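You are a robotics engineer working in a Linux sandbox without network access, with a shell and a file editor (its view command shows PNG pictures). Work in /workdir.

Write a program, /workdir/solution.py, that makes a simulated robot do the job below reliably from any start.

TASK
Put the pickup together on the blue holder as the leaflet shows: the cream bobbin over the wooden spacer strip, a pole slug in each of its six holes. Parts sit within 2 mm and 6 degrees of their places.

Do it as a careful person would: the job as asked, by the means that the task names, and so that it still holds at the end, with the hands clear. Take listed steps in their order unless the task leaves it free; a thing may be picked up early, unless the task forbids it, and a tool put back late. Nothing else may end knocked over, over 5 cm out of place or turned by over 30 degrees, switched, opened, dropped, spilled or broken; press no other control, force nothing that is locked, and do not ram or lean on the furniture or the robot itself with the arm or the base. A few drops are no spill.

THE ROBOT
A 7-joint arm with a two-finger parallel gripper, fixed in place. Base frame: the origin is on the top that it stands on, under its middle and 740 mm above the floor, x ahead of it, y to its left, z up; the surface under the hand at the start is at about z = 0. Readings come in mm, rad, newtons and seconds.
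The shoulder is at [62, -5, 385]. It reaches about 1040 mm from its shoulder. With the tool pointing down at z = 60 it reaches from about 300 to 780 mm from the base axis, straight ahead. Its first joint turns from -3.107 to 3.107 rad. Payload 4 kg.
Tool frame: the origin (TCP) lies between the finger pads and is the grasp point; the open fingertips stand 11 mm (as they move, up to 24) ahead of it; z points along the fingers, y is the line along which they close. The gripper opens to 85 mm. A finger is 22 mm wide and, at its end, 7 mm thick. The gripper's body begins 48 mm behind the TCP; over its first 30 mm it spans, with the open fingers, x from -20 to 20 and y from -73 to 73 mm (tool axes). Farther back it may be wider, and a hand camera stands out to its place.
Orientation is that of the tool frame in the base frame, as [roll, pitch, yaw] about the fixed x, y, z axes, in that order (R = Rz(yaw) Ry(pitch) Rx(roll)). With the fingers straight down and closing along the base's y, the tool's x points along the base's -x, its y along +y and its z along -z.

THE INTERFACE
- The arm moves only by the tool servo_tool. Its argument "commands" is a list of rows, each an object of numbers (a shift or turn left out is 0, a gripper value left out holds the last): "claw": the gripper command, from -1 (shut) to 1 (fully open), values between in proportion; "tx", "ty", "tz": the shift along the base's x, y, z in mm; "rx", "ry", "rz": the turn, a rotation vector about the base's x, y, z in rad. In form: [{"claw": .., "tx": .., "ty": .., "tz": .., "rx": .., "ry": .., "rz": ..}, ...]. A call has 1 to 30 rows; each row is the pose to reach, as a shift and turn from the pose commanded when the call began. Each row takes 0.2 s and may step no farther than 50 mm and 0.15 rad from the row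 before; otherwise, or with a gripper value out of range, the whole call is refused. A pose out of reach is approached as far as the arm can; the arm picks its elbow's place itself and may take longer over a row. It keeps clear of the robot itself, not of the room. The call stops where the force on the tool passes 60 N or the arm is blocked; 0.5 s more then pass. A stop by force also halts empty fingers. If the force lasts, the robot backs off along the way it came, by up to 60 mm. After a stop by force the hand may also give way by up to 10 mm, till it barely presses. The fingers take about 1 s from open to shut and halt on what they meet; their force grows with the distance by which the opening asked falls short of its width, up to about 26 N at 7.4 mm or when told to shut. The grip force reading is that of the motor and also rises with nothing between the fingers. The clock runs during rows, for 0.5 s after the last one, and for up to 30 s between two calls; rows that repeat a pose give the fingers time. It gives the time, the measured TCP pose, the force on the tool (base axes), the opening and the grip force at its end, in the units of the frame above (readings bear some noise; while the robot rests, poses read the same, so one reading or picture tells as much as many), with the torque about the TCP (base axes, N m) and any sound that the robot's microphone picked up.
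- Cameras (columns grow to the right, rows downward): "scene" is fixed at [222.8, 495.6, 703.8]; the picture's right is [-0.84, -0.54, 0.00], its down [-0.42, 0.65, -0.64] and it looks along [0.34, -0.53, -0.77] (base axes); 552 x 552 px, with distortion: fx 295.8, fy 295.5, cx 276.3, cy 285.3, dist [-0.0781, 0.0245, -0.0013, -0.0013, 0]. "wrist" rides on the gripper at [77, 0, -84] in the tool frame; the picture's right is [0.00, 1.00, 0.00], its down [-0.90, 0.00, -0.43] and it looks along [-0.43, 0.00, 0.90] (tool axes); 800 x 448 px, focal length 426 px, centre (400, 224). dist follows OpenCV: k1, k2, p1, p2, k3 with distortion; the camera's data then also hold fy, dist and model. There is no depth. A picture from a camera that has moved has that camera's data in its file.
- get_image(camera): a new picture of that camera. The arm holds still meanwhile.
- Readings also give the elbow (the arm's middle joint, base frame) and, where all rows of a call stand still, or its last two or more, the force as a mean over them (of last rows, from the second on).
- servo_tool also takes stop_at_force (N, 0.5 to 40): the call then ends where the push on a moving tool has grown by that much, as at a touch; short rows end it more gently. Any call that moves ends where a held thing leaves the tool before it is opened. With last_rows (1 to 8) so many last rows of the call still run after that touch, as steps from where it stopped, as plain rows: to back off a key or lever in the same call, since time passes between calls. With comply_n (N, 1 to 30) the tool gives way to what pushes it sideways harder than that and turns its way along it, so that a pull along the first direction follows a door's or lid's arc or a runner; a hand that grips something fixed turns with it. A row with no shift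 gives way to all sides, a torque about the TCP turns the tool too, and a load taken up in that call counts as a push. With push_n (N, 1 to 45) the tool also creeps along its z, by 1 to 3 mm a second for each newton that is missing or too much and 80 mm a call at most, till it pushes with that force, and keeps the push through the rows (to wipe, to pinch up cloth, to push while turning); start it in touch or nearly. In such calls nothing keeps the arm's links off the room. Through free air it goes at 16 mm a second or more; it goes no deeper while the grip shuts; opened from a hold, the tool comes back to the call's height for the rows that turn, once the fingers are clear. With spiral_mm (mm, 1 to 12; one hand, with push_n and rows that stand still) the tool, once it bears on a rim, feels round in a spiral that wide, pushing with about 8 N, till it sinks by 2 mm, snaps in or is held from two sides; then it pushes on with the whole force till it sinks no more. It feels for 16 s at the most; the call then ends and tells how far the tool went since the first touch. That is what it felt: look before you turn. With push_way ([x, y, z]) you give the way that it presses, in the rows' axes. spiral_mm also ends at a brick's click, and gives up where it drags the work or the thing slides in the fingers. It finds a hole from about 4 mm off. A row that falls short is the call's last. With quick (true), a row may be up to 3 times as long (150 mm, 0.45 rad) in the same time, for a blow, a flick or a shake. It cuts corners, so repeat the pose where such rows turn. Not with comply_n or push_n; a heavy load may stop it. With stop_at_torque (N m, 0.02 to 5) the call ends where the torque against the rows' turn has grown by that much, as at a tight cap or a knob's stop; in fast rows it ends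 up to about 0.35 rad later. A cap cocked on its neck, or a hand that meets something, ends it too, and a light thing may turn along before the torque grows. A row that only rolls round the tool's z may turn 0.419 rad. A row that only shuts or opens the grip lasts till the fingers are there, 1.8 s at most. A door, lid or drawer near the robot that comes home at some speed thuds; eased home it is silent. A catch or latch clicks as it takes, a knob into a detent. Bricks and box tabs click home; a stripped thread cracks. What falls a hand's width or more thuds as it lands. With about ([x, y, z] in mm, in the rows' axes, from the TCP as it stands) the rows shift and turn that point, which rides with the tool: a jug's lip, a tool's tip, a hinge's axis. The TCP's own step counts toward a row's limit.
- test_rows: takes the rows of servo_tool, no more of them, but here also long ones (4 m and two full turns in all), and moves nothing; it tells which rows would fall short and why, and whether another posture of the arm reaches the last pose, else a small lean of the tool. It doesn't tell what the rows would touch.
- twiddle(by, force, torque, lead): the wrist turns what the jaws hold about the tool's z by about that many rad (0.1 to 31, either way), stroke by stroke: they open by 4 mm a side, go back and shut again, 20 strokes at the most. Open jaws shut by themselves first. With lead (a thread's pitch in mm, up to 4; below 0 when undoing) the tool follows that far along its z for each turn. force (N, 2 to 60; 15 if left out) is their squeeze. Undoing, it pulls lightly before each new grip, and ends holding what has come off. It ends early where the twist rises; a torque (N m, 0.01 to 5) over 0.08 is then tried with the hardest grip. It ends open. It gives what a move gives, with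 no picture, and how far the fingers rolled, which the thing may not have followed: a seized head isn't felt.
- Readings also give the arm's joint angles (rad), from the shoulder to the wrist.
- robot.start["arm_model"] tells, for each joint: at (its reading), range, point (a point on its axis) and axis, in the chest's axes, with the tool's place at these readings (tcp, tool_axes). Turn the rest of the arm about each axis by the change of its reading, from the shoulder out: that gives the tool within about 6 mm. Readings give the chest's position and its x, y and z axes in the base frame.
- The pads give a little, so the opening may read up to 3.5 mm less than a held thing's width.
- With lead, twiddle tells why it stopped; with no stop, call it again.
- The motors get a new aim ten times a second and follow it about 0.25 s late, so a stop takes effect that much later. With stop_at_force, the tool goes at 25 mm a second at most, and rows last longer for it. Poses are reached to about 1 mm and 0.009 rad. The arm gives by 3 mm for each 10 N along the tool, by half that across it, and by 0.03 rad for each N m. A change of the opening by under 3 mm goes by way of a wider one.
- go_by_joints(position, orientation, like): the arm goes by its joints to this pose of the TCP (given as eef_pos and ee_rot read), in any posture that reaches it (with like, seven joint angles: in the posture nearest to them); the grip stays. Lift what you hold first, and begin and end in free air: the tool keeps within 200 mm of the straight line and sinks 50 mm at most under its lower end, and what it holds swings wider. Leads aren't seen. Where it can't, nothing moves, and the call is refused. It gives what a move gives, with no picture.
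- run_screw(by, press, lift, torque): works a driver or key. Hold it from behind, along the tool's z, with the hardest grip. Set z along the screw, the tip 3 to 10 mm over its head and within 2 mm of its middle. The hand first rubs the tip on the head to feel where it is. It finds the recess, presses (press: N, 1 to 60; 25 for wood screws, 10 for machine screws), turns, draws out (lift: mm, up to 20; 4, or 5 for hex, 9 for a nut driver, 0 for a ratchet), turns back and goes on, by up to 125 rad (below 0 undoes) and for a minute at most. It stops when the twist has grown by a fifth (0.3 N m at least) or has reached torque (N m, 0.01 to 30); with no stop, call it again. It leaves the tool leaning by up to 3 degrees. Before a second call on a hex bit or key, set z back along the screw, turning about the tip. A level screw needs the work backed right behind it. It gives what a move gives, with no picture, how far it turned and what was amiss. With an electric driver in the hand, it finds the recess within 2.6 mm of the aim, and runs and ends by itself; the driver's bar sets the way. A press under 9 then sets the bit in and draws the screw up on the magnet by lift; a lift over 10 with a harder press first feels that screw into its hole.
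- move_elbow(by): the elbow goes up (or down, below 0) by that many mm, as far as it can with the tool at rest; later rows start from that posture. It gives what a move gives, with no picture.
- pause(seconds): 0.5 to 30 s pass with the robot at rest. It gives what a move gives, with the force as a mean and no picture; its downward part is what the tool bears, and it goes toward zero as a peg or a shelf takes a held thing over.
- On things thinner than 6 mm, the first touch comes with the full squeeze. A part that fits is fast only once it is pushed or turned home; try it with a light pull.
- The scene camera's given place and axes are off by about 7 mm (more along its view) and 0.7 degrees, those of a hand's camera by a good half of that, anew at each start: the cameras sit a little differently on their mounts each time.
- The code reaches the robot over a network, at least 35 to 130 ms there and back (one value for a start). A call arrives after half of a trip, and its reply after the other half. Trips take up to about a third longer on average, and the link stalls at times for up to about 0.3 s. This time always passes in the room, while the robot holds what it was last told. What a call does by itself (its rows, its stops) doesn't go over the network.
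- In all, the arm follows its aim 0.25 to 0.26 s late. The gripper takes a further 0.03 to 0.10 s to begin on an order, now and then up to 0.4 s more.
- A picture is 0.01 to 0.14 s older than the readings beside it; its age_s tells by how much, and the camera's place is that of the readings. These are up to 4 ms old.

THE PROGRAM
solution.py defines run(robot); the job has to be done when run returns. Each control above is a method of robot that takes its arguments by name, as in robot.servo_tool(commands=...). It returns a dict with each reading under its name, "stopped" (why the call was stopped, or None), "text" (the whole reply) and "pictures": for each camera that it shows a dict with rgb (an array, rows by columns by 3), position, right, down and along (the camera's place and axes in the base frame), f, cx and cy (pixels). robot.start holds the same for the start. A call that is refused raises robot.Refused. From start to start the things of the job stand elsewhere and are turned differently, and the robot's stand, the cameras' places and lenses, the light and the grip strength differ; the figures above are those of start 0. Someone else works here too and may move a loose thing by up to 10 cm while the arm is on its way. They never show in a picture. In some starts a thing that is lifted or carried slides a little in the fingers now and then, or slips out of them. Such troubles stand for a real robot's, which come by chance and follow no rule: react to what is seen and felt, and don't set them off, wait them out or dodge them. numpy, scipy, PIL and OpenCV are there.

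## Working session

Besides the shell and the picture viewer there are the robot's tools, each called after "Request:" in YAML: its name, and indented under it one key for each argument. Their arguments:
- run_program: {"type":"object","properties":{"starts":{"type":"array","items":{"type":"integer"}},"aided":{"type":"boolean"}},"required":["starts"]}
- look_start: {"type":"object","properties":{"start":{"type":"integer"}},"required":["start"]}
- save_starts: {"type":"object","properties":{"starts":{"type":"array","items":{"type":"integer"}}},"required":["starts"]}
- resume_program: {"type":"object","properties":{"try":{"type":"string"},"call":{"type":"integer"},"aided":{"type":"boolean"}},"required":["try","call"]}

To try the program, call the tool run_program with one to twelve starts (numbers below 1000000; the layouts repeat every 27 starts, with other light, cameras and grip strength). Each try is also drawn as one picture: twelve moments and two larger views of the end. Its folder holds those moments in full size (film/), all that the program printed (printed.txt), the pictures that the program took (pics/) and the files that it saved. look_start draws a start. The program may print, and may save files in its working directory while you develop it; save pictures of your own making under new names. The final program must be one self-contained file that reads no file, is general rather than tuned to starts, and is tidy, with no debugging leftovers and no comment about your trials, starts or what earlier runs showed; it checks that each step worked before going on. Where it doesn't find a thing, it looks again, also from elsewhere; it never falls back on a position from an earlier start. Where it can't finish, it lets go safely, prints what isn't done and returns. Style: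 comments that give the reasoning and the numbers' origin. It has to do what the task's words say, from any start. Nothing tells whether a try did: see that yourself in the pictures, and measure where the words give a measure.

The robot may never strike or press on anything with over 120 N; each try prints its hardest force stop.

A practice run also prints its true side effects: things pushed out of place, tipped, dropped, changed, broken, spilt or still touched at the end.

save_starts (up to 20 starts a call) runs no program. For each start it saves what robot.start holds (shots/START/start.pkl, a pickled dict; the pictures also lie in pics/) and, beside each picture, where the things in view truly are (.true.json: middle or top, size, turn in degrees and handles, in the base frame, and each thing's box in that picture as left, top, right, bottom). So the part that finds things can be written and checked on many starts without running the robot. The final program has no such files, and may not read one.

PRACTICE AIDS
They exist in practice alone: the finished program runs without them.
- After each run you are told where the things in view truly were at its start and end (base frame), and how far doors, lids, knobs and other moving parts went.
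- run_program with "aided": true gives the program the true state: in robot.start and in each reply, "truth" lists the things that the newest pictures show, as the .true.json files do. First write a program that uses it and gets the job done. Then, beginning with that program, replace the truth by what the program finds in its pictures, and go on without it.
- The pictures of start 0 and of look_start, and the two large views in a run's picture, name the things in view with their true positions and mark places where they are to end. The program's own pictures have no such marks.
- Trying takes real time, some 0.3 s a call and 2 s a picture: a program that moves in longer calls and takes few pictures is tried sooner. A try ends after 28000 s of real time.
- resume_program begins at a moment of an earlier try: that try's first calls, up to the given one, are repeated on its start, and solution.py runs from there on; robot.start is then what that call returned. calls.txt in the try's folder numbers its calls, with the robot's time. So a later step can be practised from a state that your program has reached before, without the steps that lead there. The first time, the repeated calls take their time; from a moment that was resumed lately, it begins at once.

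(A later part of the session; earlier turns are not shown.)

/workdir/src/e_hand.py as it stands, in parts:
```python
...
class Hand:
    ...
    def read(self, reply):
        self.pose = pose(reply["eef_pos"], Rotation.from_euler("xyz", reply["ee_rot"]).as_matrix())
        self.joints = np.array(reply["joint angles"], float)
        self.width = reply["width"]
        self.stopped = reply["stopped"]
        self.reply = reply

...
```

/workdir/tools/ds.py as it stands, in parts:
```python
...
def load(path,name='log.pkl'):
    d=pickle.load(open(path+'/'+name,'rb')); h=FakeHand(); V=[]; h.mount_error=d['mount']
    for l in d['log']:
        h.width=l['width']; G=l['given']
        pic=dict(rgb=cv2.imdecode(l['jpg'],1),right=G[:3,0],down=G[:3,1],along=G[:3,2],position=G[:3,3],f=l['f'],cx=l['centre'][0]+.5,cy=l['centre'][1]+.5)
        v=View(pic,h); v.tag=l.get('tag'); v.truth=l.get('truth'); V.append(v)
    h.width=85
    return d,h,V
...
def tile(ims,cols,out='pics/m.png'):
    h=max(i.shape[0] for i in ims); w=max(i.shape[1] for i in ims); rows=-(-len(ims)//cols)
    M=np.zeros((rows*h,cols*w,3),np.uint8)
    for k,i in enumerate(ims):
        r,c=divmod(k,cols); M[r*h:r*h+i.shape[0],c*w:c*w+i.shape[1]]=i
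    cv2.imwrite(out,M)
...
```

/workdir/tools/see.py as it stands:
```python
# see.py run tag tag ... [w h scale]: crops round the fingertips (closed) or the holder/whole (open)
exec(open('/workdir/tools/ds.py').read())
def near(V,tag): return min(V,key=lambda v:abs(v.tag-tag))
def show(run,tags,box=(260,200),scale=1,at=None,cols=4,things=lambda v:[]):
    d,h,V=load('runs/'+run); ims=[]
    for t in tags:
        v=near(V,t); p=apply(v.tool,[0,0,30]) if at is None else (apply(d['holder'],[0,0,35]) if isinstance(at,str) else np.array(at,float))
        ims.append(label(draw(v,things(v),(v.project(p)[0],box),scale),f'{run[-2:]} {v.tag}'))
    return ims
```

```bash
cd /workdir; sed -n '2,/== spacer/p' runs/024_start1/out.txt | cut -c1-130 | grep -v "in hand\|base 0"
```

```text
== baseplate call 60 t 73
  refit baseplate 0.45>0.56 moved [-0.6  0.3 -1.1] lean 2.0 T:[-0.2 -0.1  0.9] tilt 3
  drag [ 12.7 -12.7   0. ] False
baseplate: the fingers have no room at it
== baseplate call 67 t 115
  refit baseplate 0.56>0.58 moved [0.2 0.4 1. ] lean 0.0 T:[-0.3 -0.2 -0. ] tilt 3
  drag [ 12.7 -12.7   0. ] False
baseplate: the fingers have no room at it
== baseplate call 75 t 133
  refit baseplate 0.58>0.62 moved [-0.  -0.4 -0.4] lean 2.2 T:[-0.4 -0.1  0.4] tilt 3
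  plan cost 4.27 goal 0.0 w 37.8 open 46.8 tip [-10.4   0.   11.9] lift 0.0 lean 16
  sighted 0.61 [ 0.31  0.23 -0.1 ] tool off [ -8.5    2.26 -17.76]
  sighted 0.59 [ 0.17 -0.18 -0.04] tool off [-0.03 -0.2   0.48]
  grip 6.5 for 37.8
baseplate: the fingers didn't get it
== baseplate call 100 t 178
  refit baseplate 0.62>0.30 moved [ 0.6 -4.7 17. ] lean 94.8 T:[ 1.6  2.4 -9.2] tilt 3
  search 6 [(array([639., 502.,   5.]), np.float64(0.53))]
  refit baseplate 0.53>0.53 moved [ 0.2 -0.6 -0.2] lean 2.8 T:[0.3 0.2 0.7] tilt 3
  plan cost 4.31 goal 0.0 w 37.8 open 46.8 tip [-10.5  -0.   12. ] lift 0.0 lean 16
  sighted 0.47 [ 0.22 -0.4  -0.04] tool off [ -6.21  -1.35 -21.45]
  sighted 0.61 [ 0.26  0.36 -0.09] tool off [-0.41 -0.39 -0.45]
  grip 31.6 for 37.8
baseplate: the fingers didn't get it
== baseplate call 145 t 271
  refit baseplate 0.53>0.54 moved [ 1.4 -1.7 -0.5] lean 0.0 T:[ 0.2 -0.6 -0. ] tilt 3
  drag [  6.9 -16.6   0. ] False
baseplate: the fingers have no room at it
== baseplate call 156 t 300
  refit baseplate 0.54>0.63 moved [ 0.  -0.4  0.2] lean 2.3 T:[ 0.1 -0.6 -0.2] tilt 3
  plan cost 3.69 goal 0.0 w 37.8 open 46.8 tip [ 2.3 -0.  11.3] lift 0.0 lean 16
  sighted 0.65 [ 0.2  -0.29 -0.05] tool off [ -5.01   1.69 -16.43]
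  sighted 0.61 [ 0.03  0.12 -0.01] tool off [ 0.1  -0.02 -0.28]
  grip 0.0 for 37.8
baseplate: the fingers didn't get it
== baseplate call 178 t 333
  search 6 [(array([741., 458.,   5.]), np.float64(0.56))]
  refit baseplate 0.56>0.27 moved [ 1.6 -0.9 -8.2] lean 180.0 T:[-94.   59.2   3.8] tilt 0
  search 6 [(array([739., 389., -18.]), np.float64(0.66))]
  refit baseplate 0.66>0.28 moved [ 0.1  4.8 -2.3] lean 106.6 T:[-96.7 128.5  31.3] tilt 0
  search 6 [(array([737., 339., -22.]), np.float64(0.7))]
  refit baseplate 0.70>0.25 moved [-6.   1.5 -8.3] lean 98.3 T:[-94.2 170.9  33. ] tilt 0
  search 18 [(array([644., 512.,   4.]), np.float64(0.39))]
  refit baseplate 0.39>0.35 moved [ 0.2  3.  -2.4] lean 18.1 T:[-0.2  0.9  4.7] tilt 0
  drag [18.  0.  0.] False
baseplate: the fingers have no room at it
== baseplate call 244 t 462
  refit baseplate 0.35>0.48 moved [0.2 3.4 5.4] lean 0.0 T:[-0.3 -0.6  0. ] tilt 0
  plan cost 2.31 goal 0.0 w 37.8 open 43.8 tip [-0.7 -0.   7.4] lift 0.0 lean 16
  sighted 0.18 [0. 0. 0.] tool off [ -6.25   3.1  -24.14]
baseplate: it isn't under the fingers
== baseplate call 263 t 503
  refit baseplate 0.48>0.49 moved [-0.1 -0.2 -2. ] lean 0.0 T:[-0.3 -0.4  2. ] tilt 0
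  plan cost 2.83 goal 0.0 w 37.8 open 43.8 tip [-13.2  -0.    7.5] lift 0.0 lean 16
  sighted 0.35 [ 0.19  0.38 -0.05] tool off [ -6.77  -0.81 -25.12]
  sighted 0.50 [-0.32 -0.38  0.09] tool off [ 0.65 -0.53  0.05]
  grip 37.9 for 37.8
  put (0, 0) [ 0.84  0.25 -0.79] True lift 0.0 [-0.5, -0.3, -0.5]
== baseplate call 298 t 560
  refit baseplate 0.49>0.67 moved [-0.4 -0.5 -0.2] lean 0.0 T:[-0.9 -0.1  0.2] tilt 0
  miss [-0.56 -0.53  0.01] [-0. -0. -0.]
== spacer strip call 306 t 566
```

```bash
cd /workdir; cat > /tmp/a.py <<'E'
exec(open('/workdir/tools/see.py').read())
d,h,V=load('runs/024_start1'); print([(v.tag,round(v.width)) for v in V if 60<v.tag<215], d['holder'][:3,3])
ims=show('024_start1',[63,65,67,92,103,105,171,193],(400,300),1,at=[636,495,10])
tile(ims,4)
E
python3 /tmp/a.py; awk 'NR<=90 && $4!="get_image"' runs/024_start12/calls.txt | tr '\n' ';' | sed 's/ s servo_tool//g'
```

```text
[(62, 85), (64, 85), (67, 85), (70, 85), (72, 85), (75, 85), (78, 85), (80, 85), (83, 85), (88, 47), (90, 47), (93, 47), (105, 85), (107, 85), (109, 85), (111, 85), (113, 85), (115, 85), (117, 85), (119, 85), (121, 85), (123, 85), (125, 85), (128, 85), (133, 47), (135, 47), (138, 47), (150, 85), (152, 85), (155, 85), (158, 85), (160, 85), (163, 85), (168, 47), (170, 47), (173, 47), (183, 85), (185, 85), (187, 85), (189, 85), (191, 85), (193, 85), (195, 85), (197, 85), (199, 85), (201, 85), (203, 85), (205, 85), (207, 85), (209, 85), (211, 85), (213, 85)] [470.08 395.19   8.8 ]
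1 3.2;3 6.0;5 8.0;7 10.9;9 14.7;11 17.6;13 21.2;14 22.1;15 23.0;17 26.4;18 27.5;19 28.7;20 30.0;21 30.9;22 31.9;23 32.9;24 34.2;25 35.0;26 35.9;27 39.8;28 41.4;29 43.5 s go_by_joints;30 46.4;32 48.6;34 51.0;36 53.2;38 56.5;40 59.5;42 62.1;44 64.1;45 65.4;46 68.2;48 69.0;49 70.8;50 73.9;51 77.0;53 79.8;55 81.1;57 82.3;59 83.5;61 84.7;63 88.8;65 90.0;67 91.5;69 92.8;71 94.1;73 95.3;75 98.6;76 102.0;78 103.6;80 104.8;82 106.2;84 107.4;86 108.8;88 132.7;90 134.8;
```

View /workdir/pics/m.png

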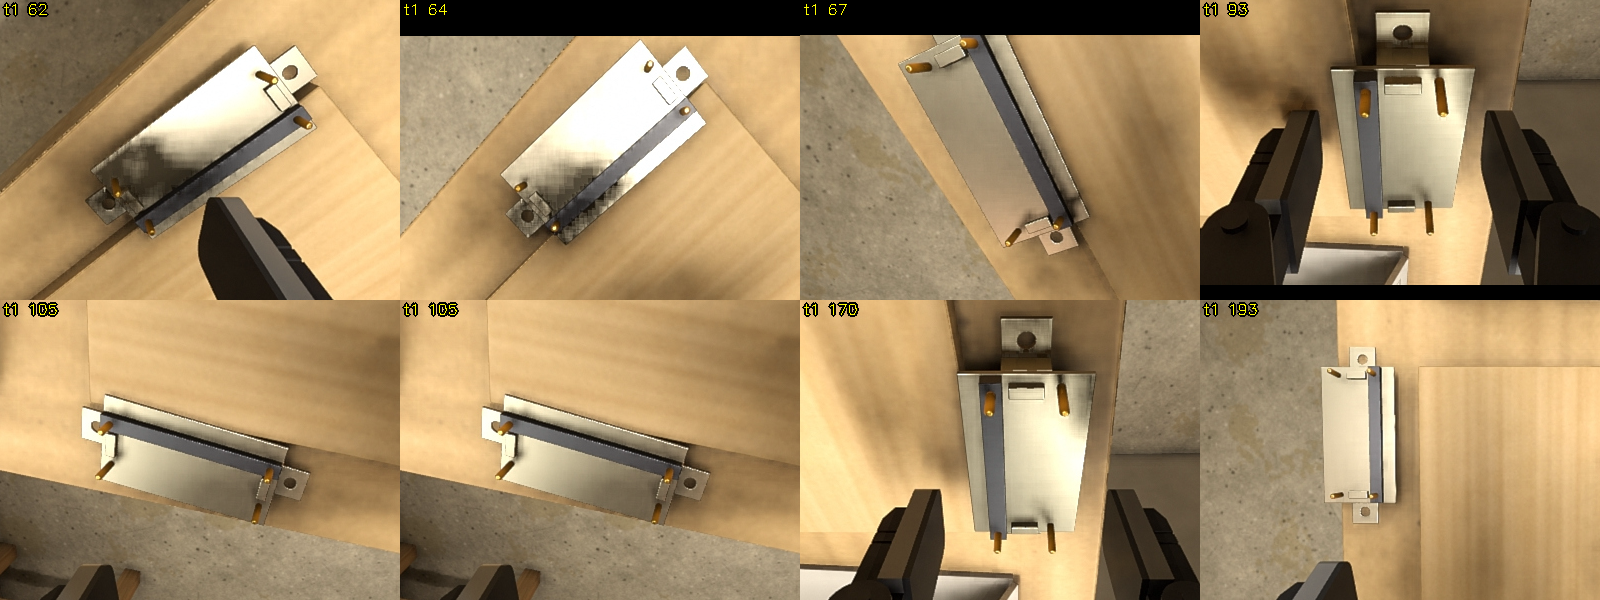

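```bash
cd /workdir; ls; wc -l src/*.py; cat tools/mk.sh
```

```text
__pycache__
pics
runs
shots
solution.py
src
start0
tools
   83 src/a_geom.py
  143 src/b_shape.py
  132 src/c_view.py
   53 src/d_fit.py
  171 src/e_hand.py
  113 src/f_parts.py
  145 src/g_bench.py
  137 src/h_holder.py
  152 src/i_terrain.py
  261 src/j_search.py
  272 src/k_plan.py
  362 src/l_job.py
 2024 total
#!/bin/bash
# mk.sh [extra file] -> solution.py
cd /workdir; cat src/*.py $@ > solution.py; python3 -m py_compile solution.py
```

```bash
cd /workdir; cat src/a_geom.py src/b_shape.py src/c_view.py
```

```text
from functools import cached_property

import cv2
import numpy as np
from scipy import ndimage
from scipy.spatial.transform import Rotation

UP = np.array([0.0, 0.0, 1.0])


# ---------------------------------------------------------------------------------------------
# Poses are 4 x 4 matrices in mm.
# ---------------------------------------------------------------------------------------------

def pose(place=(0, 0, 0), turn=None):
    T = np.eye(4)
    T[:3, 3] = place
    if turn is not None:
        T[:3, :3] = turn
    return T


def rot(vector):
    return Rotation.from_rotvec(np.asarray(vector, float)).as_matrix()


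def rotvec(R):
    return Rotation.from_matrix(R[:3, :3]).as_rotvec()


def rot_x(angle):
    return rot([angle, 0, 0])


def rot_y(angle):
    return rot([0, angle, 0])


def rot_z(angle):
    return rot([0, 0, angle])


def inv(T):
    return pose(-T[:3, :3].T @ T[:3, 3], T[:3, :3].T)


def apply(T, points):
    return np.asarray(points, float) @ T[:3, :3].T + T[:3, 3]


def nudge(T, step):
    """T shifted by step[:3] and turned by step[3:], both in its own axes."""
    return T @ pose(step[:3], rot(step[3:]))


def offset(A, B):
    """The step for which nudge(A, step) is B."""
    D = inv(A) @ B
    return np.r_[D[:3, 3], rotvec(D)]


def unit(v):
    v = np.asarray(v, float)
    return v / (np.linalg.norm(v, axis=-1, keepdims=True) + 1e-12)


def wrap(angle):
    return (angle + np.pi) % (2 * np.pi) - np.pi


def swing(a, b):
    """The least turn that takes the direction a to the direction b."""
    axis = np.cross(a, b)
    return rot(unit(axis) * np.arctan2(np.linalg.norm(axis), np.dot(a, b)))


def heading(T):
    return np.arctan2(T[1, 0], T[0, 0])


def lean(T):
    """Angle between a thing's own z and the vertical."""
    return np.arccos(np.clip(T[2, 2], -1, 1))


# ---------------------------------------------------------------------------------------------
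# Shapes: wire models whose edges are matched with the edges in the pictures.
# ---------------------------------------------------------------------------------------------

class Shape:
    """A thing made of upright prisms. It knows its edges and what its solids hide."""

    PLANES = 14  # every solid is kept as this many half spaces, so that all are tested at once

    def __init__(self, spacing=2.0):
        self.spacing = spacing
        self.edges = np.zeros((0, 14))  # point, tangent, both faces' normals, weight, wall height
        self.rounds = []                # upright round walls, whose outline depends on the view
        self.solids = np.zeros((0, self.PLANES, 4))
        self.prisms = []                # the corners of each solid

    def _edge(self, points, tangents, normal_a, normal_b, weight, height):
        columns = np.broadcast_arrays(points, tangents, normal_a, normal_b)
        rows = np.c_[np.hstack(columns), np.tile([weight, height], (len(points), 1))]
        self.edges = np.vstack([self.edges, rows])

    def _line(self, a, b, normal_a, normal_b, weight, height):
        a, b = np.asarray(a, float), np.asarray(b, float)
        count = int(np.linalg.norm(b - a) / self.spacing + 0.73)
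        if count and weight:
            share = (np.arange(count)[:, None] + 0.5) / count
            self._edge(a + share * (b - a), unit(b - a), np.asarray(normal_a, float),
                       np.asarray(normal_b, float), weight, height)

    def _arc(self, x, y, z, radius, start, span, face, weight, height):
        count = max(10, int(radius * span / self.spacing + 0.73))
        angle = start + span * (np.arange(count) + 0.5) / count
        out = np.c_[np.cos(angle), np.sin(angle), 0 * angle]
        if weight:
            self._edge([x, y, z] + radius * out, np.cross(UP, out), face * UP,
                       out if height else face * UP, weight, height)

    def prism(self, outline, z0, z1):
        """A solid without edges; outline: the corners of a convex polygon, anticlockwise."""
        outline = np.asarray(outline, float)
        normals = unit((np.roll(outline, -1, 0) - outline) @ [[0, -1], [1, 0]])
        planes = np.c_[normals, np.zeros(len(normals)), (normals * outline).sum(1)]
        planes = np.vstack([planes, [0, 0, -1, -z0]] + [[0, 0, 1, z1]] * self.PLANES)
        self.solids = np.concatenate([self.solids, planes[None, :self.PLANES]])
        self.prisms.append(np.array([(x, y, z) for z in (z0, z1) for x, y in outline]))
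        return self

    @cached_property
    def skin(self):
        """Points about 1 mm apart along the edges of the solids."""
        lines = []
        for corners in self.prisms:
            low, high = np.split(corners, 2)
            for a, b in zip(np.vstack([low, high, low]),
                            np.vstack([np.roll(low, 1, 0), np.roll(high, 1, 0), high])):
                lines.append(np.linspace(a, b, int(np.linalg.norm(b - a)) + 1, endpoint=False))
        return np.vstack(lines)

    def box(self, xs, ys, zs, top=1.0, foot=1.0):
        (x0, x1), (y0, y1), (z0, z1) = sorted(xs), sorted(ys), zs
        outline = [(x0, y0), (x1, y0), (x1, y1), (x0, y1)]
        walls = [(0, -1, 0), (1, 0, 0), (0, 1, 0), (-1, 0, 0)]
        for k in range(4):
            a, b = outline[k], outline[(k + 1) % 4]
            self._line((*a, z1), (*b, z1), UP, walls[k], top, z1 - z0)
            self._line((*a, z0), (*b, z0), -UP, walls[k], foot, z1 - z0)
            self._line((*a, z0), (*a, z1), walls[k - 1], walls[k], foot, z1 - z0)
        self.prism(outline, z0, z1)
        return self

    def stadium(self, half, radius, zs, top=1.0, foot=1.0, wall=0.0):
        """A bar with half round ends, whose middles lie at x = +-half."""
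        for z, face, weight in ((zs[1], 1, top), (zs[0], -1, foot)):
            for s in (1, -1):
                self._line((-half, s * radius, z), (half, s * radius, z), face * UP, (0, s, 0),
                           weight, zs[1] - zs[0])
                self._arc(s * half, 0, z, radius, -s * np.pi / 2, np.pi, face, weight,
                          zs[1] - zs[0])
        if wall:
            self.rounds += [(s * half, 0, radius, *zs, s, wall) for s in (1, -1)]
        angle = np.linspace(-np.pi / 2, np.pi / 2, 6)
        end = np.c_[half + radius * np.cos(angle), radius * np.sin(angle)]
        self.prism(np.vstack([end, -end]), *zs)
        return self

    def peg(self, x, y, radius, zs, wall=1.0):
        self.rounds.append((x, y, radius, *zs, 0, wall))
        angle = np.arange(8) * np.pi / 4
        self.prism(np.c_[x + radius * np.cos(angle), y + radius * np.sin(angle)], *zs)
        return self

    def ring(self, x, y, z, radius, face=1, weight=1.0, height=0.0):
        """A circle on a face that looks up (1) or down (-1): a hole's rim, or a peg's so high."""
        self._arc(x, y, z, radius, 0, 2 * np.pi, face, weight, height)
        return self

    def outline(self, eye, blur):
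        """Points, tangents and weights of the edges that an eye (given in own axes) sees.

        An edge inside the outline is left out where its wall looks narrower than the blur (mm):
        the search would take the wall's other edge for it.
        """
        points, tangents, normal_a, normal_b, weight, height = np.split(
            self.edges, [3, 6, 9, 12, 13], axis=1)
        to_eye = unit(eye - points)
        facing = np.c_[(normal_a * to_eye).sum(1), (normal_b * to_eye).sum(1)]
        inner = (facing.min(1) > 0) & (height[:, 0] > 0)
        seen = (facing.max(1) > 0) & ~(inner & (height[:, 0] * facing[:, 1] < blur))
        rows = [np.c_[points, tangents, weight][seen]]
        for x, y, radius, z0, z1, end, weight in self.rounds:
            far = np.hypot(eye[0] - x, eye[1] - y)
            if far < 1.5 * radius:
                continue
            count = max(2, int((z1 - z0) / min(self.spacing, 1.5) + 0.73))
            z = z0 + (z1 - z0) * (np.arange(count) + 0.5) / count
            for s in (1, -1):
                angle = np.arctan2(eye[1] - y, eye[0] - x) + s * np.arccos(radius / far)
                if end * np.cos(angle) >= 0:
                    row = np.tile([x + radius * np.cos(angle), y + radius * np.sin(angle), 0,
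                                   0, 0, 1, weight], (count, 1))
                    row[:, 2] = z
                    rows.append(row)
        rows = np.vstack(rows)
        rows = rows[~self.hides(rows[:, :3], eye)]
        return rows[:, :3], rows[:, 3:6], rows[:, 6]

    def hides(self, points, eye, grow=-0.1):
        """Whether a solid, grown by so much, lies between each point and the eye (own axes)."""
        normals, limits = self.solids[..., :3], self.solids[..., 3] + grow
        room = limits - np.tensordot(points, normals, (1, 2))
        rate = room - (limits - normals @ eye)
        with np.errstate(divide="ignore", invalid="ignore"):
            at = room / rate
        enters = np.where(rate < 0, at, 0).max(2).clip(0)
        leaves = np.where(rate > 0, at, np.where((rate == 0) & (room < 0), -1, 1)).min(2)
        return (enters < leaves.clip(None, 1)).any(1)

    def distance(self, points):
        """About how far the points (own axes) lie outside the solids; below 0 inside."""
        beyond = np.tensordot(points, self.solids[..., :3], (1, 2)) - self.solids[..., 3]
        return beyond.max(2).min(1)


# ---------------------------------------------------------------------------------------------
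# Pictures of the hand camera, and the fit of a shape's pose to their edges.
# ---------------------------------------------------------------------------------------------

class View:
    """A picture of the hand camera. Its place is the given one times the mount's error."""

    def __init__(self, picture, hand):
        self.rgb = np.ascontiguousarray(picture["rgb"], np.uint8)
        axes = np.array([picture["right"], picture["down"], picture["along"]], float).T
        self.given = pose(picture["position"], Rotation.from_matrix(axes).as_matrix())
        self.f = picture["f"]
        self.centre = np.array([picture["cx"], picture["cy"]], float) - 0.5
        self.size = np.array(self.rgb.shape[1::-1])
        self.hand = hand
        self.width = hand.width
        self.fingers = gripper_shape(hand.width)
        self.bare = None

    @cached_property
    def image(self):
        return cv2.GaussianBlur(self.rgb.astype(np.float32) / 255, (0, 0), 0.6)

    @cached_property
    def unhidden(self):
        """1 where the fingers leave the picture free."""
        mask = np.ones(self.rgb.shape[:2], np.float32)
        for corners in self.fingers.prisms:
            hull = cv2.convexHull(self.project(apply(self.tool, corners))[0].astype(np.int32))
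            cv2.polylines(cv2.fillConvexPoly(mask, hull, 0), [hull], True, 0, 9)
        return mask

    @property
    def tool(self):
        """The tool's pose; steadier than the pose among the readings."""
        return self.given @ inv(CAMERA)

    @property
    def camera(self):
        return self.given @ self.hand.mount_error

    @property
    def eye(self):
        return self.camera[:3, 3]

    def project(self, points):
        """Pixels and depths of points of the base frame."""
        local = apply(inv(self.camera), points)
        depth = np.maximum(local[..., 2], 1e-3)
        return self.centre + self.f * local[..., :2] / depth[..., None], depth

    def inside(self, pixels, margin=2):
        return ((pixels > margin) & (pixels < self.size - 1 - margin)).all(-1)

    def shows(self, points):
        """Pixels of points, and whether each is in the picture and clear of the fingers."""
        pixels, depth = self.project(points)
        shown = self.inside(pixels) & (depth > 30)
        shown[shown] = sample(self.unhidden, pixels[shown]) > 0.5
        return pixels, shown

    def rays(self, pixels):
        local = np.c_[(np.atleast_2d(pixels) - self.centre) / self.f,
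                      np.ones(len(np.atleast_2d(pixels)))]
        return unit(local @ self.camera[:3, :3].T)


def sample(image, pixels):
    """Bilinear values of an image at pixels of any array shape."""
    flat = pixels.reshape(-1, 2).astype(np.float32)
    count = len(flat)
    flat = np.vstack([flat, np.zeros((-count % 1024, 2), np.float32)]).reshape(-1, 1024, 2)
    if not count:
        return np.zeros(pixels.shape[:-1] + image.shape[2:], image.dtype)
    values = cv2.remap(image, flat, None, cv2.INTER_LINEAR, borderMode=cv2.BORDER_REPLICATE)
    return values.reshape(-1, *image.shape[2:])[:count].reshape(pixels.shape[:-1] + image.shape[2:])


def edges_in_view(view, shape, T, others=(), reach=1.5):
    """The shape's visible edge points: own and camera coordinates, pixels, normals, weights."""
    camera = view.camera
    to_camera = inv(camera) @ T
    points, tangents, weights = shape.outline(inv(to_camera)[:3, 3],
                                              (reach + 3) * abs(to_camera[2, 3]) / view.f)
    local = apply(to_camera, points)
    depth = np.maximum(local[:, 2:], 1.0)
    pixels = view.centre + view.f * local[:, :2] / depth
    along = tangents @ to_camera[:3, :3].T
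    along = along[:, :2] - local[:, :2] / depth * along[:, 2:]
    # An edge that points at the camera is only a dot.
    keep = view.inside(pixels, 3) & (local[:, 2] > 30) & (np.linalg.norm(along, axis=1) > 0.2)
    for other, place in (*others, (view.fingers, view.tool)):
        keep[keep] = ~other.hides(apply(inv(place) @ T, points[keep]),
                                  apply(inv(place), camera[:3, 3]))
    normals = unit(along) @ [[0, 1], [-1, 0]]
    return points[keep], local[keep], pixels[keep], normals[keep], weights[keep]


def find_edges(view, pixels, normals, reach):
    """Looks along each normal for the colour step that is strong and near.

    Gives its distance in pixels and a weight from 0 (none) to 1 (a clear step).
    """
    steps = np.arange(-np.ceil(reach) - 1.5, np.ceil(reach) + 1.51, 0.5)
    line = pixels[:, None] + steps[:, None] * normals[:, None]
    aside = 0.8 * (normals @ [[0, 1], [-1, 0]])[:, None]
    colours = sum(sample(view.image, line + k * aside) for k in (-1, 0, 1)) / 3
    slope = np.linalg.norm(colours[:, 2:] - colours[:, :-2], axis=2)
    left, middle, right = slope[:, :-2], slope[:, 1:-1], slope[:, 2:]
    # Steps count in proportion to the light there; wood grain stays under about 0.04 a pixel.
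    contrast = middle / (colours[:, 2:-2].mean(2) + 0.2)
    clear = contrast ** 2 / (contrast ** 2 + 0.1 ** 2)
    merit = np.sqrt(clear * np.minimum(contrast, 0.5)) * np.exp(-(steps[2:-2] / reach) ** 2)
    merit[(middle < left) | (middle <= right)] = 0
    row, best = np.arange(len(pixels)), merit.argmax(1)
    left, middle, right = left[row, best], middle[row, best], right[row, best]
    fine = 0.25 * (right - left) / np.maximum(2 * middle - left - right, 1e-6)
    found = merit[row, best] > 0
    return np.where(found, steps[2:-2][best] + fine, 0), clear[row, best] * found


def edge_terms(view, shape, T, reach, others=()):
    """Misses (pixels), weights and their derivatives by a nudge of the thing and of the mount."""
    points, local, pixels, normals, weights = edges_in_view(view, shape, T, others, reach)
    miss, clear = find_edges(view, pixels, normals, reach)
    by_local = np.c_[normals, -(normals * local[:, :2]).sum(1) / local[:, 2]]
    by_local *= view.f / local[:, 2:]
    by_own = by_local @ (inv(view.camera) @ T)[:3, :3]
    return (miss, weights, clear, np.c_[by_own, np.cross(points, by_own)],
            -np.c_[by_local, np.cross(local, by_local)])
```

```bash
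cd /workdir; cat src/d_fit.py src/e_hand.py src/f_parts.py
```

```text
def fit(shape, T, views, reaches=(6, 4, 3, 2, 1.5, 1.5), others=(), prior=None, spread=None):
    """Moves the pose T till the shape's edges lie on those of the pictures.

    reaches: how far (pixels) edges are looked for, round by round. prior and spread: a pose
    that is expected, and how far (mm and rad, own axes) the thing may be from it.
    """
    prior = T if prior is None else prior
    # Misses of neighbouring edge points go together, so that each counts as 1 pixel of error.
    pull = np.diag(1 / np.square(np.r_[10, 10, 10, 0.5, 0.5, 0.5] if spread is None else spread))
    for reach in reaches:
        normal, right = pull.copy(), pull @ offset(T, prior)
        for view in views:
            miss, weights, clear, by_thing, _ = edge_terms(view, shape, T, reach, others)
            weights = weights * clear / (1 + (miss / (0.35 * reach)) ** 2)
            normal += by_thing.T @ (by_thing * weights[:, None])
            right += by_thing.T @ (weights * miss)
        T = nudge(T, np.linalg.solve(normal, right))
    return T


def match(shape, T, views, others=(), least=12):
    """The share of the shape's edges, 0 to 1, that the pictures show where they should be."""
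    found = total = 0.0
    for view in views:
        _, _, pixels, normals, weights = edges_in_view(view, shape, T, others)
        miss, clear = find_edges(view, pixels, normals, 1.5)
        found += (weights * clear * np.exp(-(miss / 1.0) ** 2)).sum()
        total += weights.sum()
    return found / max(total, least)


def calibrate(hand, shape, T, views, reaches, spread):
    """Fits the camera's mount error together with the pose of a thing that stands still.

    The pictures have to come from several sides, since only a turn of the hand tells the two
    apart. The mount is off by about 4 mm and 0.007 rad.
    """
    prior = T
    pull = np.diag(1 / np.square(np.r_[spread, 4, 4, 4, 0.007, 0.007, 0.007]))
    for reach in reaches:
        normal = pull.copy()
        right = pull @ np.r_[offset(T, prior), offset(hand.mount_error, np.eye(4))]
        for view in views:
            miss, weights, clear, by_thing, by_mount = edge_terms(view, shape, T, reach)
            weights = weights * clear / (1 + (miss / (0.35 * reach)) ** 2)
            both = np.c_[by_thing, by_mount]
            normal += both.T @ (both * weights[:, None])
            right += both.T @ (weights * miss)
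        step = np.linalg.solve(normal, right)
        T, hand.mount_error = nudge(T, step[:6]), nudge(hand.mount_error, step[6:])
    return T


# ---------------------------------------------------------------------------------------------
# The arm and its hand.
# ---------------------------------------------------------------------------------------------

# The hand camera's nominal place in the tool frame, as the pictures' data give it.
CAMERA = pose([76.85, 0, -85.3], rot_y(np.radians(-25.5)) @ rot_z(np.pi / 2))
# From arm_model: shoulder, lengths of upper arm and forearm, wrist joint to TCP.
SHOULDER = np.array([60.0, 0.0, 385.0])
UPPER_ARM, FOREARM, WRIST = 421.0, 314.0, 309.5
POINT_DOWN = np.diag([-1.0, 1.0, -1.0])
OPEN = 85.0


def tip_ahead(width):
    """How far the fingertips stand ahead of the TCP at an opening (felt on a flat top)."""
    return float(np.interp(width, [0, 8, 21, 32, 42, 53, 64, 75, 85],
                           [24.2, 24.4, 24.2, 23.6, 22.5, 20.7, 18.1, 14.8, 11.0]))


def gripper_shape(width):
    """Pads, fingers and links in the tool frame, outlined from the hand camera's pictures."""
    shape, tip, inner = Shape(), tip_ahead(width), width / 2
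    for s in (1, -1):
        shape.box((-11.3, 11.3), (s * (inner - 0.4), s * (inner + 7.5)), (tip - 38, tip + 0.4))
        shape.box((-11, 11), (s * (inner + 7), s * (inner + 14)), (tip - 20, tip - 6), 0, 0)
        shape.box((-13, 13), (s * (inner + 2), s * (inner + 20)), (tip - 48, tip - 18), 0, 0)
        shape.box((-20, 20), (s * (inner + 1), s * 75), (tip - 75, tip - 40), 0, 0)
    return shape


def tool_turn(yaw, tilt=(0.0, 0.0)):
    """The tool turned by yaw about the vertical, then tilted by a level rotation vector."""
    return rot([*tilt, 0]) @ rot_z(yaw) @ POINT_DOWN


def yaw_and_tilt(T):
    tilt = swing(-UP, T[:3, 2])
    return heading(tilt.T @ T[:3, :3] @ POINT_DOWN), rotvec(tilt)[:2]


def wrist_of(T):
    return T[:3, 3] - WRIST * T[:3, 2] - SHOULDER


def bearing(T):
    """The direction from the shoulder to the wrist, seen from above."""
    wrist = wrist_of(T)
    return np.arctan2(wrist[1], wrist[0])


def spin_of(T):
    """About the last joint's angle: 0 with the camera away from the robot, +-pi toward it."""
    return wrap(yaw_and_tilt(T)[0] - bearing(T) + np.pi)


def reachable(T, spare=12.0):
    """Whether the arm gets there with so many mm of its length to spare."""
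    wrist = wrist_of(T)
    far = np.linalg.norm(wrist)
    if not 250 + spare < far < UPPER_ARM + FOREARM - spare:
        return False
    bend = np.arccos((far ** 2 + FOREARM ** 2 - UPPER_ARM ** 2) / (2 * far * FOREARM))
    forearm = rot(unit(np.cross(UP, wrist)) * bend) @ wrist / far
    return forearm @ T[:3, 2] > np.cos(1.95)   # the sixth joint ends at 2.04 rad


def way(A, B, pace=40.0, laps=0):
    """Poses from A to B, one for each row, eased in and out; laps are full turns on top."""
    (yaw, tilt_a), (_, tilt_b) = yaw_and_tilt(A), yaw_and_tilt(B)
    turn = wrap(spin_of(B) - spin_of(A)) + wrap(bearing(B) - bearing(A)) + 2 * np.pi * laps
    shift = B[:3, 3] - A[:3, 3]
    # A row may turn by 0.15 rad; easing makes the middle rows a fifth longer.
    angle = np.hypot(turn, np.linalg.norm(tilt_b - tilt_a))
    count = int(np.ceil(max(np.linalg.norm(shift) / pace, angle / 0.115, 1e-6)))
    share = np.arange(1, count + 1) / count
    share -= 0.2 * np.sin(2 * np.pi * share) / (2 * np.pi)
    return [pose(A[:3, 3] + s * shift, tool_turn(yaw + s * turn, tilt_a + s * (tilt_b - tilt_a)))
            for s in share]


def shifted(T, shift):
    return pose(T[:3, 3] + shift, T[:3, :3])


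class Hand:
    """Moves the tool to poses of the base frame and keeps the newest readings."""

    def __init__(self, robot):
        self.robot = robot
        self.mount_error = np.eye(4)
        self.read(robot.start)

    def read(self, reply):
        self.pose = pose(reply["eef_pos"], Rotation.from_euler("xyz", reply["ee_rot"]).as_matrix())
        self.joints = np.array(reply["joint angles"], float)
        self.width = reply["width"]
        self.stopped = reply["stopped"]
        self.reply = reply

    def look(self):
        view = View(self.robot.get_image(camera="wrist")["pictures"]["wrist"], self)
        self.pose = view.tool
        return view

    def spin_at(self, T):
        """About the last joint's angle at T, if it turns the short way from here."""
        return self.joints[6] + wrap(spin_of(T) - spin_of(self.pose))

    def rows(self, poses):
        steps = [np.r_[T[:3, 3] - self.pose[:3, 3], rotvec(T[:3, :3] @ self.pose[:3, :3].T)]
                 for T in poses]
        return [dict(zip(("tx", "ty", "tz", "rx", "ry", "rz"), map(float, step)))
                for step in steps]

    def can_go(self, *poses):
        return "would fall short" not in self.robot.test_rows(commands=self.rows(poses))

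    def follow(self, poses):
        """Through free air along the poses. Tells whether the tool got to the last one."""
        # Rows are turns from the call's start, so that one call has to stay under half a turn.
        for part in np.array_split(np.arange(len(poses)), -(-len(poses) // 21)):
            ahead = way(self.pose, poses[part[0]])[:8] + [poses[k] for k in part[1:]]
            self.read(self.robot.servo_tool(commands=self.rows(ahead)))
            miss = offset(self.pose, ahead[-1])
            if self.stopped or np.linalg.norm(miss[:3]) > 5 or np.linalg.norm(miss[3:]) > 0.03:
                return False
        return True

    def go(self, T, pace=40.0):
        return self.follow(way(self.pose, T, pace))

    def feel(self, shift, step=1.0, force=2.5):
        """Moves by a shift in short rows till the tool touches something; tells whether it did.

        A plain call draws a fresh offset of about 0.5 mm; a complying one keeps the last.
        """
        count = max(1, int(round(np.linalg.norm(shift) / step)))
        for part in np.array_split(np.arange(count), -(-count // 30)):
            poses = [shifted(self.pose, np.multiply(shift, (k + 1) / count))
                     for k in range(len(part))]
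            self.read(self.robot.servo_tool(commands=self.rows(poses), stop_at_force=force,
                                            comply_n=15))
            if self.stopped:
                return True
        return False

    def rub(self, shift, force=4.0):
        """Draws the tool along by a level shift while it presses down."""
        count = int(np.linalg.norm(shift) / 1.5) + 1
        shares = np.r_[0, 0, np.arange(1, count + 1) / count, 1, 1, 1]
        self.read(self.robot.servo_tool(
            commands=self.rows([shifted(self.pose, share * shift) for share in shares]),
            push_n=force))

    def grip(self, width):
        claw = float(np.clip(width / (OPEN / 2) - 1, -1, 1))
        self.read(self.robot.servo_tool(commands=[{"claw": claw}]))

    def untwist(self):
        """Takes the arm by its joints to a posture like the one it began in; the tool stays."""
        like = np.array(self.robot.start["joint angles"], float)
        like[0] += bearing(self.pose) - np.arctan2(*self.robot.start["eef_pos"][1::-1])
        like[6] = spin_of(self.pose)
        try:
            self.read(self.robot.go_by_joints(
                position=self.pose[:3, 3].tolist(), like=like.tolist(),
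                orientation=Rotation.from_matrix(self.pose[:3, :3]).as_euler("xyz").tolist()))
        except self.robot.Refused:
            pass


# ---------------------------------------------------------------------------------------------
# The parts. All sizes were measured with the hand camera, by fitting these models to close
# pictures from several sides. Each part's origin is the middle of its underside, x its long way.
# ---------------------------------------------------------------------------------------------

BOARD_TOP = 8.7
HOLDER_TOP = 16.0
PIN_X, PIN_Y = 31.0, 9.6                  # the baseplate's four brass pins
PLATE_TOP = 10.0
HOLE_XS = 10.0 * (np.arange(6) - 2.5)     # a bobbin's poles
SLUG_RADIUS, SLUG_LENGTH = 2.4, 14.0


def holder_shape():
    # Its edges are bevelled, so that they show 0.3 mm inside the 112 x 60 mm block.
    shape = Shape(3.0).box((-55.7, 55.7), (-29.7, 29.7), (0, HOLDER_TOP), foot=0.5)
    for s in (1, -1):
        shape.peg(s * 41, 0, 1.9, (HOLDER_TOP, HOLDER_TOP + 5))
    return shape


def board_shape():
    """What is fixed round the holder, in its frame: board, brown rack and four wooden rests."""
    shape = Shape(6.0).box((-210, 210), (-90, 90), (-BOARD_TOP, 0), 0.3, 0)
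    shape.box((85, 195), (-73, 3), (0, 4))
    for x in (-163, -117):
        for y in (64, 22):
            shape.box((x - 3, x + 3), (y - 11, y + 11), (0, 8), 0.3, 0)
    return shape


def baseplate_shape():
    """The dark keeper bar lies on its -y side."""
    shape = Shape().box((-35.1, 35.1), (-18.9, 18.9), (PLATE_TOP - 1.5, PLATE_TOP))
    shape.box((-34.9, 34.9), (-12.7, -6.6), (PLATE_TOP, PLATE_TOP + 3.9))
    for s in (1, -1):
        shape.box((s * 35, s * 47.4), (-6.9, 6.9), (0, 1.9))
        shape.box((s * 33.5, s * 35), (-6.9, 6.9), (0, PLATE_TOP - 1.5), 0, 0)
        shape.ring(s * 41, 0, 1.9, 2.6)
        shape.box((s * 29, s * 32.5), (-4.9, 4.9), (PLATE_TOP, PLATE_TOP + 3), 0.6, 0.2)
        shape.peg(s * PIN_X, PIN_Y, 1.3, (PLATE_TOP, 21))
        shape.peg(s * PIN_X, -PIN_Y, 1.3, (PLATE_TOP + 3.9, 21))
    return shape


def spacer_shape():
    shape = Shape().box((-35, 35), (-3.1, 3.1), (0, 4))
    for s in (1, -1):
        shape.ring(s * PIN_X, 0, 4, 1.87).ring(s * PIN_X, 0, 0, 1.87, -1)
    return shape


def magnet_shape():
    return Shape().box((-27.95, 27.95), (-6, 6), (0, 3.9))


def bobbin_shape(screws):
    shape = Shape().stadium(26.65, 9.25, (11, 12)).stadium(26.65, 9.25, (0, 1), 0.5, 0.5)
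    shape.stadium(26.65, 8.6, (1, 11), 0, 0, wall=1)
    for z, face in ((12, 1), (0, -1)):
        for x in (PIN_X, -PIN_X):
            shape.ring(x, 0, z, 1.75, face, 0.4 if screws else 1)
        for x in HOLE_XS:
            if not screws:
                shape.ring(x, 0, z, 2.6, face)
            elif face > 0:
                shape.ring(x, 0, 13.4, 2.6).peg(x, 0, 2.4, (12, 13.3), wall=0)
    return shape


def slug_shape():
    shape = Shape(1.2).peg(0, 0, SLUG_RADIUS, (0.3, SLUG_LENGTH - 0.4))
    shape.ring(0, 0, SLUG_LENGTH - 0.3, 2.3, 1, height=SLUG_LENGTH)
    return shape.ring(0, 0, 0.3, 2.3, -1, height=SLUG_LENGTH)


class Kind:
    """What there is to know about a sort of part.

    tints: ranges of the colours it shows, as they differ from the wood's (see tints()).
    turns: the turns after which it is the same part. entry: how high over its seat it first can
    catch on something. drop: from how high it may be let go, being guided the rest of the way.
    """

    def __init__(self, name, shape, size, tints, turns, entry, drop):
        self.name, self.shape, self.size, self.tints = name, shape, np.array(size), tints
        self.turns = [pose(self.middle - R @ self.middle, R) for R in turns]
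        self.entry, self.drop = entry, drop

    @property
    def middle(self):
        return self.size[2] / 2 * UP


GREY = ((-0.3, -0.05), (-0.5, -0.09), (-1.2, 1))
DARK = ((-0.3, -0.03), (-0.5, -0.2), (-3, -0.5))
CREAM = ((-0.3, -0.06), (-0.3, -0.07), (0, 1))
RED_WOOD = ((0.3, 0.52), (-0.08, 0.15), (-1.1, -0.2))
COPPER = ((0.3, 1.2), (0.1, 1), (-2, 0.2))
END_FOR_END = [np.eye(3), rot_z(np.pi)]
ANY_WAY = END_FOR_END + [rot_x(np.pi), rot_y(np.pi)]

HOLDER, BOARD = holder_shape(), board_shape()
BASEPLATE = Kind("baseplate", baseplate_shape(), (76, 38, 10), [GREY], [np.eye(3)], 6, 3)
SPACER = Kind("spacer strip", spacer_shape(), (70, 6.2, 4), [RED_WOOD], ANY_WAY, 12, 6)
MAGNET = Kind("magnet", magnet_shape(), (56, 12, 3.9), [DARK], ANY_WAY, 4, 2.9)
BLACK = Kind("black bobbin", bobbin_shape(True), (70, 18.5, 12), [DARK, COPPER], END_FOR_END, 8, 4)
WHITE = Kind("cream bobbin", bobbin_shape(False), (70, 18.5, 12), [CREAM, COPPER], ANY_WAY, 12, 6.5)
SLUG = Kind("pole slug", slug_shape(), (4.8, 4.8, SLUG_LENGTH), [GREY],
            [np.eye(3), rot_x(np.pi)], 12, 8.5)
HOLDER_KIND = Kind("holder", HOLDER, (112, 60, HOLDER_TOP), [], END_FOR_END, 0, 0)
```

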